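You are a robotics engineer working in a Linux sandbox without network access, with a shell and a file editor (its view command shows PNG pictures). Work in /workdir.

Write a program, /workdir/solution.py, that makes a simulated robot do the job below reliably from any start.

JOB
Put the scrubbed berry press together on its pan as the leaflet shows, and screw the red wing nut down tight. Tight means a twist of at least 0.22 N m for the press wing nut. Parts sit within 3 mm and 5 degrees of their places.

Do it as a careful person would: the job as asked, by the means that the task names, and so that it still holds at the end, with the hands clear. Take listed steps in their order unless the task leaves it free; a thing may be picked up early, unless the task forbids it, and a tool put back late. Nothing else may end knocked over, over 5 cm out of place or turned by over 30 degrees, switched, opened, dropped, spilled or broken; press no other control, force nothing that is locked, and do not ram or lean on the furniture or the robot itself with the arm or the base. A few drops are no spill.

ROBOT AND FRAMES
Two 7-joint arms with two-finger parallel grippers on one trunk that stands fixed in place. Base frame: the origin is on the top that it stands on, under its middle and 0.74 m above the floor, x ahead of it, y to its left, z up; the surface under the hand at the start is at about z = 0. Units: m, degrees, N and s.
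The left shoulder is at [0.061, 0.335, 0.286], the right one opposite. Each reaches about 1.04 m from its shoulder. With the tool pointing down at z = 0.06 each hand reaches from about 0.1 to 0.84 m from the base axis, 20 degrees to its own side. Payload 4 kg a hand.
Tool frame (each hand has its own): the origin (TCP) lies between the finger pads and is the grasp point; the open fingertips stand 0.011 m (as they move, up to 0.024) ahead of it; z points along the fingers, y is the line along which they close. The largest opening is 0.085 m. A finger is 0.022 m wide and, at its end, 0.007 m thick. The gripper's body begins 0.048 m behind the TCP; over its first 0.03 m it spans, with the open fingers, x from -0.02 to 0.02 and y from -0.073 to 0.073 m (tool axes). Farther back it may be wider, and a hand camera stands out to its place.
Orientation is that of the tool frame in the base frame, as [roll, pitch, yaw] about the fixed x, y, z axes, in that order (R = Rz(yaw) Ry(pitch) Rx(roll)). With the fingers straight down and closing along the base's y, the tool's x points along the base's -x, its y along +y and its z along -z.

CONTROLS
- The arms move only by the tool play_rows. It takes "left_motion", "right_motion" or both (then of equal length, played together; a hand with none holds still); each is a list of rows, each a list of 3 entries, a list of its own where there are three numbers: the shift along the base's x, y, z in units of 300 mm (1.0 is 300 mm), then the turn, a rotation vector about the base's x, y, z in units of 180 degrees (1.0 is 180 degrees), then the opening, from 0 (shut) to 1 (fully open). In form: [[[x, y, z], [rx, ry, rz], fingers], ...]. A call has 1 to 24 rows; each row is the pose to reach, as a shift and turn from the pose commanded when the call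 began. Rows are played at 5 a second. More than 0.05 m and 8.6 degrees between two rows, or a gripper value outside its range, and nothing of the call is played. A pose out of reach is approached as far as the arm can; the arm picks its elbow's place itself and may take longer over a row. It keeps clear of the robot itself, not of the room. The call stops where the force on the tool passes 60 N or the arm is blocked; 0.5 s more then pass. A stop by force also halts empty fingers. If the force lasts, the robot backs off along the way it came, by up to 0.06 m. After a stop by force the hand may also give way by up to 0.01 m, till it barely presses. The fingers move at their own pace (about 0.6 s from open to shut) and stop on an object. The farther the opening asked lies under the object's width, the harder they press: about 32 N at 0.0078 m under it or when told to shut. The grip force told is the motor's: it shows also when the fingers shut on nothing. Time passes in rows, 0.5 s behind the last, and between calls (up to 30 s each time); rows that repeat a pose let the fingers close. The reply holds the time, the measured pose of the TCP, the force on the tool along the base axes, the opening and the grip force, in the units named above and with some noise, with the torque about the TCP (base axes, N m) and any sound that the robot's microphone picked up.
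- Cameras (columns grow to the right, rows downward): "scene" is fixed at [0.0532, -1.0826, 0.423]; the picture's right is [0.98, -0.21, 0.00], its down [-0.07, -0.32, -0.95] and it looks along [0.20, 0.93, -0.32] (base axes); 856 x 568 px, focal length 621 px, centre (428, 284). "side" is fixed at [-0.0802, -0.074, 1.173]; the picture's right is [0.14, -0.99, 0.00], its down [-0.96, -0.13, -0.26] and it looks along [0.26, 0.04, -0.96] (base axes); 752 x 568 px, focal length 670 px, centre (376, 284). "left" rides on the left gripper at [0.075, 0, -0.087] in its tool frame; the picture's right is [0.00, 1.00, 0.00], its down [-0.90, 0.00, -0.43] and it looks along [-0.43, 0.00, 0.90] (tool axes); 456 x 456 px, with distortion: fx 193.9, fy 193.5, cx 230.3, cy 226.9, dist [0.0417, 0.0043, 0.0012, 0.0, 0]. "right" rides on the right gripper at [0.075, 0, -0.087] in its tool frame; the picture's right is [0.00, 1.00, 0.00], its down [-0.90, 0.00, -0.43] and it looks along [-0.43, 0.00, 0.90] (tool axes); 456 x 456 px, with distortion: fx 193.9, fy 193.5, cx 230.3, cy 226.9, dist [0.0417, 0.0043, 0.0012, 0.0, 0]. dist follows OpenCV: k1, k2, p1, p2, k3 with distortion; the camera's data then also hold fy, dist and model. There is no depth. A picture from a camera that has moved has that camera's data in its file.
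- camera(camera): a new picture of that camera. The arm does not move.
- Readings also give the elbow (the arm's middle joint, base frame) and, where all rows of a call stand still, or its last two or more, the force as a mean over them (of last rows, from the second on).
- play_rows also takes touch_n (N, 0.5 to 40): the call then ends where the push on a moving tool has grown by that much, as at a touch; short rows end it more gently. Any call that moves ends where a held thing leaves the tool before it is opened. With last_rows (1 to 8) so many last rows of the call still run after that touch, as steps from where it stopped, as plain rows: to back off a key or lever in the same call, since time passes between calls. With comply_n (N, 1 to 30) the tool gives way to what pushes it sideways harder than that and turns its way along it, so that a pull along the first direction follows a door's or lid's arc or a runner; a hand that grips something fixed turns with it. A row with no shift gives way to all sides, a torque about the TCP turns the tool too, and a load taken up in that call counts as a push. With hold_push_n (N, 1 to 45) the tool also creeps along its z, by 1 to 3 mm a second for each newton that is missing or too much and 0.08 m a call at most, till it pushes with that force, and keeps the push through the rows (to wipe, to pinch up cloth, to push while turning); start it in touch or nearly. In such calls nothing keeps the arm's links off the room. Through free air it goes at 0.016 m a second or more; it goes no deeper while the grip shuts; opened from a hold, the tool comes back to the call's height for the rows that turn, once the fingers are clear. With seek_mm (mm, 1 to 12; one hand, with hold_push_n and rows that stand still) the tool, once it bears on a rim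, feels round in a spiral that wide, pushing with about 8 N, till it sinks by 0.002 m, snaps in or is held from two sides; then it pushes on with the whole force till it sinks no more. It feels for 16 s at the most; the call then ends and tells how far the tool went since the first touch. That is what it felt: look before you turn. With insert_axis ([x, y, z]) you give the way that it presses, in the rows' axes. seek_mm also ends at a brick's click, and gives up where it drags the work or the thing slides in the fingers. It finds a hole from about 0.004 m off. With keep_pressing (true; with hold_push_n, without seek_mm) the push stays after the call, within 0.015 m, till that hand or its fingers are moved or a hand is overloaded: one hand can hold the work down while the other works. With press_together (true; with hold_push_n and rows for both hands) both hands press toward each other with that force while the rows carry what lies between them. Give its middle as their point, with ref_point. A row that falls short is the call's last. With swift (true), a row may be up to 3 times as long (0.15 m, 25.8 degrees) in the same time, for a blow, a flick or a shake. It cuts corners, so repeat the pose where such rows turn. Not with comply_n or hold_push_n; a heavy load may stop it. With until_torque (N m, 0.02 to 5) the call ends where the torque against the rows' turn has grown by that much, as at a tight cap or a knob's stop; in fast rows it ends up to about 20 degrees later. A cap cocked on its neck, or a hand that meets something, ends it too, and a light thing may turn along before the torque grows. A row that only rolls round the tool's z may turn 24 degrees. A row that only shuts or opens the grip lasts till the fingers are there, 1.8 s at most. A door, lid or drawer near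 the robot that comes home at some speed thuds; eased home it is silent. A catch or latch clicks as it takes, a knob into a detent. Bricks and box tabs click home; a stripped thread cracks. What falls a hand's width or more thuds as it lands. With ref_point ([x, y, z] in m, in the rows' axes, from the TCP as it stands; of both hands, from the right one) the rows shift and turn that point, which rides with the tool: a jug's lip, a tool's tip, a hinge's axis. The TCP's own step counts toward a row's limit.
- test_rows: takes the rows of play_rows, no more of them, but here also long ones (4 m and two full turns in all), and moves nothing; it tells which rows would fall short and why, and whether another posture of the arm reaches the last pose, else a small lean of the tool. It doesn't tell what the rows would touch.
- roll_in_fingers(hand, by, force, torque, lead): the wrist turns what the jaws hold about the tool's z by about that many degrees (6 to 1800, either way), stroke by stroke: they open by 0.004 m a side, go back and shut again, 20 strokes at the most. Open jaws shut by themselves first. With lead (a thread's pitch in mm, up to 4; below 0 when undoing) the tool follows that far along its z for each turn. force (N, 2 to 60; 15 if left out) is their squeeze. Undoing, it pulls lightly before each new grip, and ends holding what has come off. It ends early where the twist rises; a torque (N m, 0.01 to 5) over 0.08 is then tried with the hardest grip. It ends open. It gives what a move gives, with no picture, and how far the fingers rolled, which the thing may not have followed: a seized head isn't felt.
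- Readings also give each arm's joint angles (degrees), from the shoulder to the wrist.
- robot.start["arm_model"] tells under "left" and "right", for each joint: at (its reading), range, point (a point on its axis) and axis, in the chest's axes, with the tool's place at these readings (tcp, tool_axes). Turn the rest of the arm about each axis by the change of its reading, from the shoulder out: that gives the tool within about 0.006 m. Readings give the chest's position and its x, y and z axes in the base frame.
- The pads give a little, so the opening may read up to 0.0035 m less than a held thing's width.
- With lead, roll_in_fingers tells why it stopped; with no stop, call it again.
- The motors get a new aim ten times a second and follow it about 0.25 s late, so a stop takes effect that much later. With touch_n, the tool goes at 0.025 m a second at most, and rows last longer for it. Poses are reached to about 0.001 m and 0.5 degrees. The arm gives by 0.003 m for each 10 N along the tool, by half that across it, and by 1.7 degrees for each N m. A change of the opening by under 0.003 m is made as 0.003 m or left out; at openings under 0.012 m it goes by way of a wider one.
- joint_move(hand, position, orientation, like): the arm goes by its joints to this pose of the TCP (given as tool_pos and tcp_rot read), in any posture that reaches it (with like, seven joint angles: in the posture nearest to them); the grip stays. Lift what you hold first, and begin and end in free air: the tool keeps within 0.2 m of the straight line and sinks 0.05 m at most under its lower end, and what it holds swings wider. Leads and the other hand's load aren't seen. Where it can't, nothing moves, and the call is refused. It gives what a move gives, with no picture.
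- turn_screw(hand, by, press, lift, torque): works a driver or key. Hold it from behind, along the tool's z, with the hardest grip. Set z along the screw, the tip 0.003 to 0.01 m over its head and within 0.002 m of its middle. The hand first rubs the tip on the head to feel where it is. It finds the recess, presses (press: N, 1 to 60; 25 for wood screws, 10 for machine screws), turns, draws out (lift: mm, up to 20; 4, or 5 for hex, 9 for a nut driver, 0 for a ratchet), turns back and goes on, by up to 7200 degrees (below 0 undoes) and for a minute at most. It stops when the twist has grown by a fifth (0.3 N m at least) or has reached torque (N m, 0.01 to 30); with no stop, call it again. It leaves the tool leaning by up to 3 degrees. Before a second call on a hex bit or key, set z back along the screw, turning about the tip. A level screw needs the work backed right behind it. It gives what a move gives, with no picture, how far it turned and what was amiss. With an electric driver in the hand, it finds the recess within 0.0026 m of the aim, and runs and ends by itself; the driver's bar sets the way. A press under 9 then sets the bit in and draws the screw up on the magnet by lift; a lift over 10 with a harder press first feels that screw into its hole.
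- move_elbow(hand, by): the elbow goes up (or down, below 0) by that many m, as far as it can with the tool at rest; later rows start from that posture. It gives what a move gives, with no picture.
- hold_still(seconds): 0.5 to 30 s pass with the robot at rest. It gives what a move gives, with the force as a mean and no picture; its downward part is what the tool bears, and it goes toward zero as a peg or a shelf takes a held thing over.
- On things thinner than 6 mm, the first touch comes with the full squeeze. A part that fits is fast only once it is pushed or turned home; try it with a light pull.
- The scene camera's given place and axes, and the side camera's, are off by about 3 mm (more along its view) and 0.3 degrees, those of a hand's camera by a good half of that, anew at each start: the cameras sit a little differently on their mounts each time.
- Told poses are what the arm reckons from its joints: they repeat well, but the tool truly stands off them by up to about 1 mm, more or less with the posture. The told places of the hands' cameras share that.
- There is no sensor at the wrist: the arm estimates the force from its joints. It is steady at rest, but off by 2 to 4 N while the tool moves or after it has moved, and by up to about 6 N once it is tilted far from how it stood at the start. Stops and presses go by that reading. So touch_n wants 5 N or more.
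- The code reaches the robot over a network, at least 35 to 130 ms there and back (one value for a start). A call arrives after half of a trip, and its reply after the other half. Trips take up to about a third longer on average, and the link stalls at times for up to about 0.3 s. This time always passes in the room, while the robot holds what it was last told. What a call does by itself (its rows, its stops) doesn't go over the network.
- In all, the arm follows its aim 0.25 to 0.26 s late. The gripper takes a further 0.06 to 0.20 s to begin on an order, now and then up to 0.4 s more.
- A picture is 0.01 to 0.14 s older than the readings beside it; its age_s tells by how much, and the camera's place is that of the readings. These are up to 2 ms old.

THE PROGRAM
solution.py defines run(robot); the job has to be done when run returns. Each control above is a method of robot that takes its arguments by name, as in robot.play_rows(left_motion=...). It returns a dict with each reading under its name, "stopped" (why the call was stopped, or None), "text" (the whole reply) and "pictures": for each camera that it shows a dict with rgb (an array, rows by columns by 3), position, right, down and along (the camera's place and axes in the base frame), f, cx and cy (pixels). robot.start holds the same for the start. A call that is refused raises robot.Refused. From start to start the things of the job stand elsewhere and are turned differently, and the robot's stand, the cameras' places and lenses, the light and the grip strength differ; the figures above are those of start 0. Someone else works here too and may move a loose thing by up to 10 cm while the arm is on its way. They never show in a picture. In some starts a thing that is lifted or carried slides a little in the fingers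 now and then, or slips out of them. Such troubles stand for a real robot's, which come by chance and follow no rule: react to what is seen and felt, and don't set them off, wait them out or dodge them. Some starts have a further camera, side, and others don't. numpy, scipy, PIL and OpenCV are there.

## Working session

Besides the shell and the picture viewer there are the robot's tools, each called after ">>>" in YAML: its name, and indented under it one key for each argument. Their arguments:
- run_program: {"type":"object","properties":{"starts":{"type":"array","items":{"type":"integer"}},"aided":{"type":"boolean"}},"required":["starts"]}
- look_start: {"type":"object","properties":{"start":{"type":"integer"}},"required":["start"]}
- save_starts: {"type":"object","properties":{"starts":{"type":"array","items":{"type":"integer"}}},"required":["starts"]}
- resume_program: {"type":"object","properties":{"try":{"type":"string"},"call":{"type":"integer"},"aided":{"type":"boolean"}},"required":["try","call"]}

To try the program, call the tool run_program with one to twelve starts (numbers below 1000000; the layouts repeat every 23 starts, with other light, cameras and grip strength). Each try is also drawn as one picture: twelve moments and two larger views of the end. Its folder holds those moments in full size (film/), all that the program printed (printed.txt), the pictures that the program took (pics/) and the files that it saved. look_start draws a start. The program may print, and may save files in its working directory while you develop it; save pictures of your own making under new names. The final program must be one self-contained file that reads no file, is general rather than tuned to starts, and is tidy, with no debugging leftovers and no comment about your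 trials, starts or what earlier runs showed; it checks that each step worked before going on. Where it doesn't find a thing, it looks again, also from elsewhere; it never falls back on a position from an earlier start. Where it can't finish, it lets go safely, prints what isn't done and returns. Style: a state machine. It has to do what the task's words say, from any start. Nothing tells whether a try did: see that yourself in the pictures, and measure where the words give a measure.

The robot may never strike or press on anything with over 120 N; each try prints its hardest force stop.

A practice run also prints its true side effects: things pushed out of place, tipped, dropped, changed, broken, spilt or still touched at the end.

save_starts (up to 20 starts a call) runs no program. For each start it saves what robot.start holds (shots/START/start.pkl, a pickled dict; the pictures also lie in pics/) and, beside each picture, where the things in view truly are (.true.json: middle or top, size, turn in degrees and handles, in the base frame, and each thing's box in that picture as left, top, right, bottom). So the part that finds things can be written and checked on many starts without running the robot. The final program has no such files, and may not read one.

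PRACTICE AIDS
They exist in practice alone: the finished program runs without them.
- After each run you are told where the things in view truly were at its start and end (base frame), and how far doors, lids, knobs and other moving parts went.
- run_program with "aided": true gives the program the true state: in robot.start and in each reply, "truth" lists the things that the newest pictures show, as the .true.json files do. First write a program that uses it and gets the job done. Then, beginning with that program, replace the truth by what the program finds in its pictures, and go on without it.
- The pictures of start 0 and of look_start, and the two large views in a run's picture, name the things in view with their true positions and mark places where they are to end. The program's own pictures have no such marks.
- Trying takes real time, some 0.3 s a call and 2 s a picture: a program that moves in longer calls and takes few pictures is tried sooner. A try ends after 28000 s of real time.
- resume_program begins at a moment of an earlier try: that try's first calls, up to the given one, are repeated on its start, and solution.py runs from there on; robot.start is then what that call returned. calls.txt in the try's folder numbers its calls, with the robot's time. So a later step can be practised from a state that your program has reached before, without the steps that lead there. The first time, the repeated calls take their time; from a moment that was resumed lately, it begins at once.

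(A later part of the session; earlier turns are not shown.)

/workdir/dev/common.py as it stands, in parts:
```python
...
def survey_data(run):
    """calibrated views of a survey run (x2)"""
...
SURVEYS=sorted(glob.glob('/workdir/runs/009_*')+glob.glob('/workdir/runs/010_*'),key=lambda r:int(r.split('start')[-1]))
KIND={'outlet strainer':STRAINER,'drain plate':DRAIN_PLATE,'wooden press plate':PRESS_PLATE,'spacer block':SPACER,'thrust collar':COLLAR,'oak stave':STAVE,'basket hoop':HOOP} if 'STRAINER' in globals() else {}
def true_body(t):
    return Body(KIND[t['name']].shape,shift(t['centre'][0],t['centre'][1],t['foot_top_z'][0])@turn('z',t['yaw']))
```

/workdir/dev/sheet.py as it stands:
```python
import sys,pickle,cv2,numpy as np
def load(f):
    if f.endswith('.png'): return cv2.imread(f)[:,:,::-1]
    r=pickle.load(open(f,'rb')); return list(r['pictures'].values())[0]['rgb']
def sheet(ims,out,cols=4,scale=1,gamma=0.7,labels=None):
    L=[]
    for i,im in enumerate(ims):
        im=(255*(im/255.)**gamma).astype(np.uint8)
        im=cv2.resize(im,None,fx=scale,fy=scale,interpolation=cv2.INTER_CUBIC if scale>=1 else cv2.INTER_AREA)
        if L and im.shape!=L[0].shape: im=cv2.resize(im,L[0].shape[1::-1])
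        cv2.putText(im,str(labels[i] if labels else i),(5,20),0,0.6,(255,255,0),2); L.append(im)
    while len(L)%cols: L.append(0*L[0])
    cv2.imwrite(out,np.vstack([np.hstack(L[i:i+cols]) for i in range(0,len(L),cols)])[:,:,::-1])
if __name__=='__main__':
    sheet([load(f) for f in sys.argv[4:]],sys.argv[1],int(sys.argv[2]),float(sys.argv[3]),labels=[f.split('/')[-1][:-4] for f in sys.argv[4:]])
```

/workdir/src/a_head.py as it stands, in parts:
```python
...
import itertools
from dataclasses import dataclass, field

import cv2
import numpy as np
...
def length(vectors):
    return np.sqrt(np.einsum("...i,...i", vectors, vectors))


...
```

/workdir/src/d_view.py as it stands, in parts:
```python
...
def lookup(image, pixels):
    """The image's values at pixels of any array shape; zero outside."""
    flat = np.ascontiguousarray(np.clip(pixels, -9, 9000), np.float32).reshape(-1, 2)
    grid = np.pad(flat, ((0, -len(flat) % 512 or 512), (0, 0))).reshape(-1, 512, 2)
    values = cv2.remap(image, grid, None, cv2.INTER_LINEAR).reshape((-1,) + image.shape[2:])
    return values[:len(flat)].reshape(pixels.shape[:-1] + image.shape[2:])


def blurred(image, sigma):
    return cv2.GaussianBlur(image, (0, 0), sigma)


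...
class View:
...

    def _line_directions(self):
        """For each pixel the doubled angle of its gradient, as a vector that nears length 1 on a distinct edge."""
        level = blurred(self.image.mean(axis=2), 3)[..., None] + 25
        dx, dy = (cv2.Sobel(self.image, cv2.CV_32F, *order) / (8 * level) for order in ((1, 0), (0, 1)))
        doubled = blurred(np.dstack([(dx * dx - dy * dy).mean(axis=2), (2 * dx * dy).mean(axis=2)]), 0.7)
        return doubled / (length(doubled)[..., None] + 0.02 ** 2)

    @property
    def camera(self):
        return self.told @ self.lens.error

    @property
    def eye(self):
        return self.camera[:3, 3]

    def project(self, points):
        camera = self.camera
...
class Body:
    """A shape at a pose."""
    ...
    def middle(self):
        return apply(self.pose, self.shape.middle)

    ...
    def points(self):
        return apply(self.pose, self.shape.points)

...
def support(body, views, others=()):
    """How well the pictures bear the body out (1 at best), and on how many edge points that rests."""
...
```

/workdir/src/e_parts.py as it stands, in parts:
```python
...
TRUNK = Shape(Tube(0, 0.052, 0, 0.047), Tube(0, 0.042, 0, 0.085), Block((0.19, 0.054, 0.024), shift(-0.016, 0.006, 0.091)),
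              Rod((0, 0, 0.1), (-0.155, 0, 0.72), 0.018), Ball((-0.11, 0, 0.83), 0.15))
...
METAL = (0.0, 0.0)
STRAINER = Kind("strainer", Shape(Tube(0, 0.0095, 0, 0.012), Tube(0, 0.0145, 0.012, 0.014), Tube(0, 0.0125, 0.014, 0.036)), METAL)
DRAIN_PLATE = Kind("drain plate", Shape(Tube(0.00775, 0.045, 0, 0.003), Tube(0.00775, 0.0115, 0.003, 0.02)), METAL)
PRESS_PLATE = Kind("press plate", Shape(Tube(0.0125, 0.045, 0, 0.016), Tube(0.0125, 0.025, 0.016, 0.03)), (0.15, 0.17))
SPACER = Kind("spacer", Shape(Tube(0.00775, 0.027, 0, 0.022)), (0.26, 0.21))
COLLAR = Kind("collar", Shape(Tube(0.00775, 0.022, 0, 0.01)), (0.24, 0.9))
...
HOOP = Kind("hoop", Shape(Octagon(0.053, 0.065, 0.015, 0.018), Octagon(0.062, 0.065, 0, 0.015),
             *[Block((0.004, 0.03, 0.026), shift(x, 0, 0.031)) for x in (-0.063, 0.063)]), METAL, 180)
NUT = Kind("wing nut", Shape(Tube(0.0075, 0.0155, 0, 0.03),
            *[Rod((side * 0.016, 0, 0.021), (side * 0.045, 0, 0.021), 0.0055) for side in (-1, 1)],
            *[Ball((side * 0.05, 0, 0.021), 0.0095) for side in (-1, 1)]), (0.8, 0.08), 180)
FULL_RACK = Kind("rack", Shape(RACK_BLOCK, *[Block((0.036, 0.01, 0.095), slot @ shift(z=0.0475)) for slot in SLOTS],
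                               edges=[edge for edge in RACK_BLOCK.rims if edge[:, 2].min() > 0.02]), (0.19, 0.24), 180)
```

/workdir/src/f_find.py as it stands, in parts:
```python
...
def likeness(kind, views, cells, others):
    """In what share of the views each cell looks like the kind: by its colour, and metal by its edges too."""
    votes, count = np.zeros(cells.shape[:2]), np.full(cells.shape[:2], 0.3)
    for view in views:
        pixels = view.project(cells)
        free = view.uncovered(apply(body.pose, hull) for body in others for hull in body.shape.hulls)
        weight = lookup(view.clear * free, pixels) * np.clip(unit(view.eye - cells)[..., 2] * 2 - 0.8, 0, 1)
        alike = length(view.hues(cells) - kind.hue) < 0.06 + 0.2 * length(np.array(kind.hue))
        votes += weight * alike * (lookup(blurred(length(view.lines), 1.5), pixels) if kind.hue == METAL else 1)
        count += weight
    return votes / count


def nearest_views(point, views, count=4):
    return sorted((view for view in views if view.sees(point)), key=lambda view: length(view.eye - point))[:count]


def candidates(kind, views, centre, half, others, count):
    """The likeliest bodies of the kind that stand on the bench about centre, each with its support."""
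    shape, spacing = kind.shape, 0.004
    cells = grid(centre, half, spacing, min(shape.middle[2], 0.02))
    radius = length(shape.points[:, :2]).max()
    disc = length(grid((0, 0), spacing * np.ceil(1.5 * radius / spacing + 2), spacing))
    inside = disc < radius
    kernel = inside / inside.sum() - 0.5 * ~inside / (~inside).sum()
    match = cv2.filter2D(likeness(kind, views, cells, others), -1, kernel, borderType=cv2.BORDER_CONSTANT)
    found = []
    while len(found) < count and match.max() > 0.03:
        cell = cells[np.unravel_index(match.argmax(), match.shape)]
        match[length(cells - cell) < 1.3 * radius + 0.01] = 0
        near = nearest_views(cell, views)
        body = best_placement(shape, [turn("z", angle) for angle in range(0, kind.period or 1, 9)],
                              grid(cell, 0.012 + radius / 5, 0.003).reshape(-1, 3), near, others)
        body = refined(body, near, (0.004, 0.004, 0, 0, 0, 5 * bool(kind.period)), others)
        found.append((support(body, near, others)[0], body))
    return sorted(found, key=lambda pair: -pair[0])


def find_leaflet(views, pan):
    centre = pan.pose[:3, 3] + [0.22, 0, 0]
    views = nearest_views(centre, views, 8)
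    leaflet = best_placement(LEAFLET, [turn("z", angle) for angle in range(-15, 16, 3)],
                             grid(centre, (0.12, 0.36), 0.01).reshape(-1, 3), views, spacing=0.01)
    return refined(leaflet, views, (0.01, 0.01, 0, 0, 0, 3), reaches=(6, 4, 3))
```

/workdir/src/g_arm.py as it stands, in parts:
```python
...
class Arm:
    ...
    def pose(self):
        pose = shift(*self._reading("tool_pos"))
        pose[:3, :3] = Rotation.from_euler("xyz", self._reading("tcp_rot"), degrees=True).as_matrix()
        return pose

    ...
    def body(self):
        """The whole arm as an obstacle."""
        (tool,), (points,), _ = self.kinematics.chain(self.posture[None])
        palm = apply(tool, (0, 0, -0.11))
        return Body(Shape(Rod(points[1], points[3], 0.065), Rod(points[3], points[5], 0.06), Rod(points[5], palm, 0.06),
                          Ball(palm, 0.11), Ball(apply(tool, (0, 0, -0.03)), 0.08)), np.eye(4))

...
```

View /workdir/v/a.png

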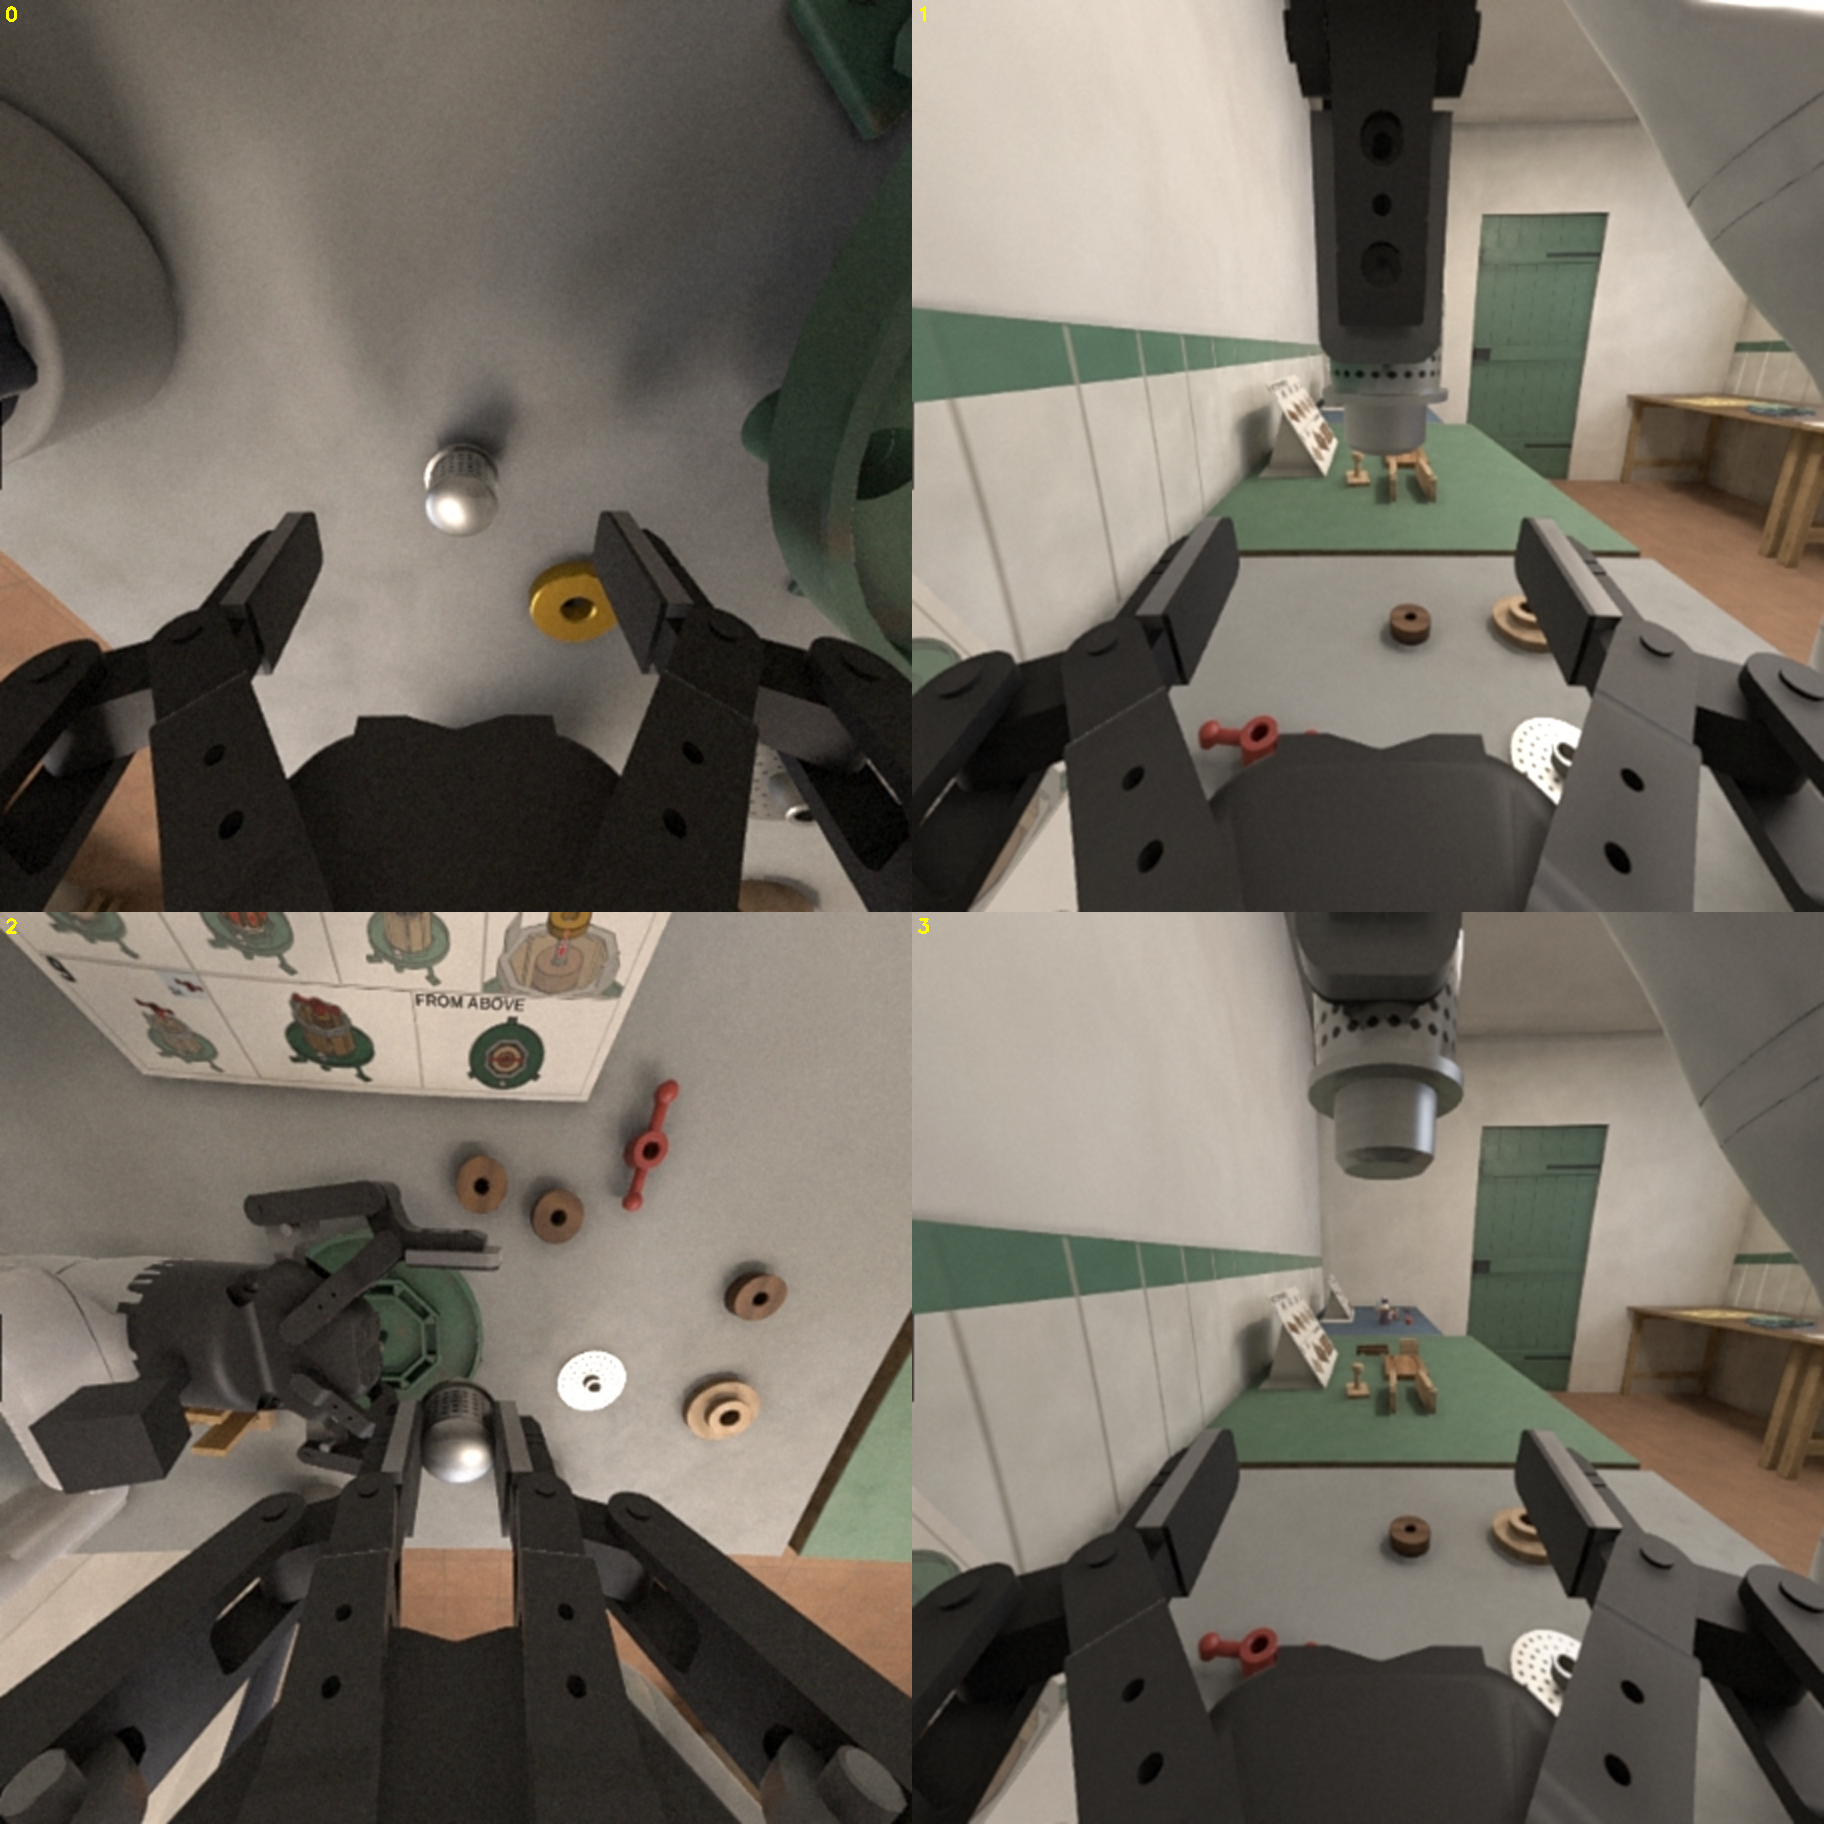

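```bash
cd /workdir; python3 - <<'E'
p='src/d_view.py'; s=open(p).read()
s=s.replace('''    @property
    def camera(self):''','''    @cached_property
    def busy(self):
        """For each pixel how much edge there is about it (0 to 1)."""
        return blurred(length(self.lines), 1.5)

    @cached_property
    def glints(self):
        """Near 1 about small bright spots, else 0."""
        grey = self.image.mean(axis=2)
        ground = cv2.morphologyEx(grey, cv2.MORPH_OPEN, cv2.getStructuringElement(cv2.MORPH_ELLIPSE, (21, 21)))
        ground = np.maximum(ground, cv2.medianBlur(grey.astype(np.uint8), 41))
        return cv2.dilate(np.clip((grey / (ground + 1) - 1.05) / 0.25, 0, 1), np.ones((7, 7)))

    @property
    def camera(self):''')
open(p,'w').write(s)
p='src/a_head.py'; s=open(p).read()
s=s.replace('from dataclasses import dataclass, field\n','from dataclasses import dataclass, field\nfrom functools import cached_property\n')
open(p,'w').write(s)
p='src/f_find.py'; s=open(p).read()
s=s.replace('''        votes += weight * alike * (lookup(blurred(length(view.lines), 1.5), pixels) if kind.hue == METAL else 1)
''','''        if kind.hue == METAL:
            alike = alike * lookup(view.glints if kind is STRAINER else view.busy, pixels)
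        votes += weight * alike
''')
s=s.replace('min(shape.middle[2], 0.02))','min(shape.points[:, 2].max(), 0.034) if kind is STRAINER else min(shape.middle[2], 0.02))')
s=s.replace('''        match[length(cells - cell) < 1.3 * radius + 0.01] = 0
''','''        peak = match.max()
        match[length(cells - cell) < 1.3 * radius + 0.01] = 0
''').replace('found.append((support(body, near, others)[0], body))','found.append((support(body, near, others)[0], body)); body.peak = peak')
s=s.replace('def nearest_views(point, views, count=4)','def nearest_views(point, views, count=6)')
open(p,'w').write(s)
E
cat > /tmp/t.py <<'E'
import sys; sys.path.insert(0,'/workdir/dev')
from common import *
for r in SURVEYS[int(sys.argv[1])::2]:
    arms,P,V,tr=survey_data(r); views=V['left']+V['right']; t0=time.time()
    lf=find_leaflet(views,P[0]); others=[P[0],Body(TRUNK,np.eye(4)),lf]+[a.base for a in arms.values()]
    line=f'{r[-7:]} '
    for kind,n in ((FULL_RACK,1),(PRESS_PLATE,1),(NUT,1),(COLLAR,1),(SPACER,3),(HOOP,1),(DRAIN_PLATE,1),(STRAINER,1)):
        C=candidates(kind,views,(0.35,P[0].pose[1,3]),(0.4,0.6),others,n+1+(kind is STRAINER))
        T=[true_body(t) for t in tr if KIND[t['name']] is kind]
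        line+=f'| {kind.name[:4]} '
        for i,(sc,b) in enumerate(C):
            if i<n-1: continue
            line+=f'{sc:.2f}/{b.peak:.2f}'
            if kind is STRAINER: line+=f'({min(length(b.pose[:2,3]-t.pose[:2,3]) for t in T)*1000:.0f})'
            line+=' '
        others+=[b for _,b in C[:n]]
    print(line,round(time.time()-t0,1),flush=True)
E
python3 /tmp/t.py 0 > /tmp/o0 & python3 /tmp/t.py 1 > /tmp/o1; wait; cat /tmp/o0 /tmp/o1
```

```text
_start0 | rack 0.79/0.56 0.17/0.18 | pres 0.84/0.82 0.44/0.20 | wing 0.70/0.16 | coll 0.91/0.62 | spac 0.82/0.88 0.19/0.06 | hoop 0.70/0.50 0.13/0.36 | drai 0.83/0.59 0.09/0.37 | stra 0.49/0.58(3) 0.08/0.37(331) 0.05/0.29(189)  10.7
_start3 | rack 0.81/0.62 0.25/0.15 | pres 0.83/0.87 0.46/0.28 | wing 0.69/0.15 | coll 0.95/0.68 | spac 0.80/0.89 0.26/0.05 | hoop 0.73/0.52 0.17/0.40 | drai 0.67/0.59 0.15/0.38 | stra 0.45/0.59(0) 0.06/0.36(459) -0.04/0.35(599)  11.3
_start5 | rack 0.82/0.63 0.20/0.17 | pres 0.86/0.84 0.42/0.28 | wing 0.76/0.13 | coll 0.88/0.75 | spac 0.82/0.67 0.04/0.07 | hoop 0.79/0.50 0.15/0.36 | drai 0.88/0.46 0.20/0.34 | stra 0.67/0.61(2) 0.13/0.36(271) 0.09/0.37(508)  10.2
_start8 | rack 0.79/0.54 0.18/0.14 | pres 0.86/0.86 0.40/0.20 | wing 0.70/0.14 | coll 0.86/0.75 | spac 0.71/0.88 0.03/0.05 | hoop 0.74/0.49 0.16/0.32 | drai 0.85/0.56 0.18/0.34 | stra 0.47/0.73(2) 0.46/0.47(166) 0.09/0.37(480)  11.8
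start11 | rack 0.82/0.57 0.18/0.18 | pres 0.84/0.85 0.45/0.23 | wing 0.70/0.14 | coll 0.87/0.65 | spac 0.78/0.82 0.05/0.05 | hoop 0.78/0.50 0.15/0.46 | drai 0.80/0.63 0.21/0.36 | stra 0.54/0.62(2) 0.21/0.44(323) 0.15/0.39(317)  10.9
start17 | rack 0.83/0.63 0.17/0.16 | pres 0.87/0.81 0.41/0.26 | wing 0.75/0.16 | coll 0.88/0.72 | spac 0.85/0.87 0.03/0.06 | hoop 0.78/0.48 0.18/0.44 | drai 0.84/0.56 0.15/0.39 | stra 0.42/0.81(1) 0.05/0.39(145) -0.02/0.32(202)  11.5
start19 | rack 0.73/0.58 0.27/0.14 | pres 0.87/0.82 0.47/0.30 | wing 0.68/0.14 | coll 0.88/0.67 | spac 0.76/0.76 0.25/0.09 | hoop 0.74/0.51 0.20/0.32 | drai 0.76/0.48 0.18/0.33 | stra 0.38/0.67(2) 0.14/0.34(570) 0.09/0.36(523)  11.3
_start2 | rack 0.76/0.64 0.18/0.20 | pres 0.87/0.86 0.48/0.30 | wing 0.66/0.14 | coll 0.88/0.55 | spac 0.83/0.90 0.03/0.06 | hoop 0.76/0.51 0.18/0.39 | drai 0.78/0.67 0.14/0.37 | stra 0.36/0.67(1) 0.12/0.38(705) -0.02/0.33(289)  11.6
_start4 | rack 0.76/0.61 0.18/0.15 | pres 0.89/0.86 0.49/0.27 | wing 0.74/0.14 | coll 0.90/0.69 | spac 0.84/0.70 0.32/0.13 | hoop 0.78/0.53 0.14/0.36 | drai 0.86/0.59 0.12/0.41 | stra 0.53/0.72(2) 0.06/0.38(365) -0.03/0.29(377)  10.7
_start6 | rack 0.75/0.55 0.26/0.19 | pres 0.86/0.85 0.51/0.30 | wing 0.68/0.14 | coll 0.86/0.72 | spac 0.85/0.71 0.25/0.04 | hoop 0.80/0.49 0.14/0.41 | drai 0.75/0.67 0.15/0.38 | stra 0.52/0.47(2) 0.28/0.40(252) 0.15/0.40(455)  11.9
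start10 | rack 0.81/0.55 0.15/0.14 | pres 0.85/0.81 0.42/0.31 | wing 0.74/0.15 | coll 0.87/0.67 | spac 0.88/0.86 0.02/0.07 | hoop 0.75/0.48 0.12/0.36 | drai 0.90/0.61 0.15/0.39 | stra 0.50/0.74(1) 0.07/0.45(340) -0.01/0.43(199)  11.0
start13 | rack 0.80/0.56 0.18/0.18 | pres 0.86/0.83 0.43/0.21 | wing 0.74/0.13 | coll 0.84/0.75 | spac 0.80/0.87 0.02/0.06 | hoop 0.78/0.50 0.19/0.36 | drai 0.85/0.42 0.12/0.35 | stra 0.53/0.69(2) 0.37/0.48(123) 0.31/0.46(119)  10.9
start18 | rack 0.74/0.62 0.18/0.16 | pres 0.84/0.85 0.45/0.31 | wing 0.69/0.11 | coll 0.84/0.69 | spac 0.84/0.85 0.24/0.06 | hoop 0.72/0.50 0.13/0.43 | drai 0.66/0.52 0.11/0.37 | stra 0.45/0.68(1) 0.10/0.31(485) -0.02/0.33(499)  11.0
start21 | rack 0.77/0.63 0.19/0.18 | pres 0.84/0.89 0.44/0.32 | wing 0.69/0.15 | coll 0.85/0.74 | spac 0.82/0.70 0.04/0.06 | hoop 0.73/0.52 0.14/0.42 | drai 0.72/0.66 0.13/0.50 | stra 0.60/0.77(1) 0.11/0.25(399) 0.05/0.27(154)  9.9
```

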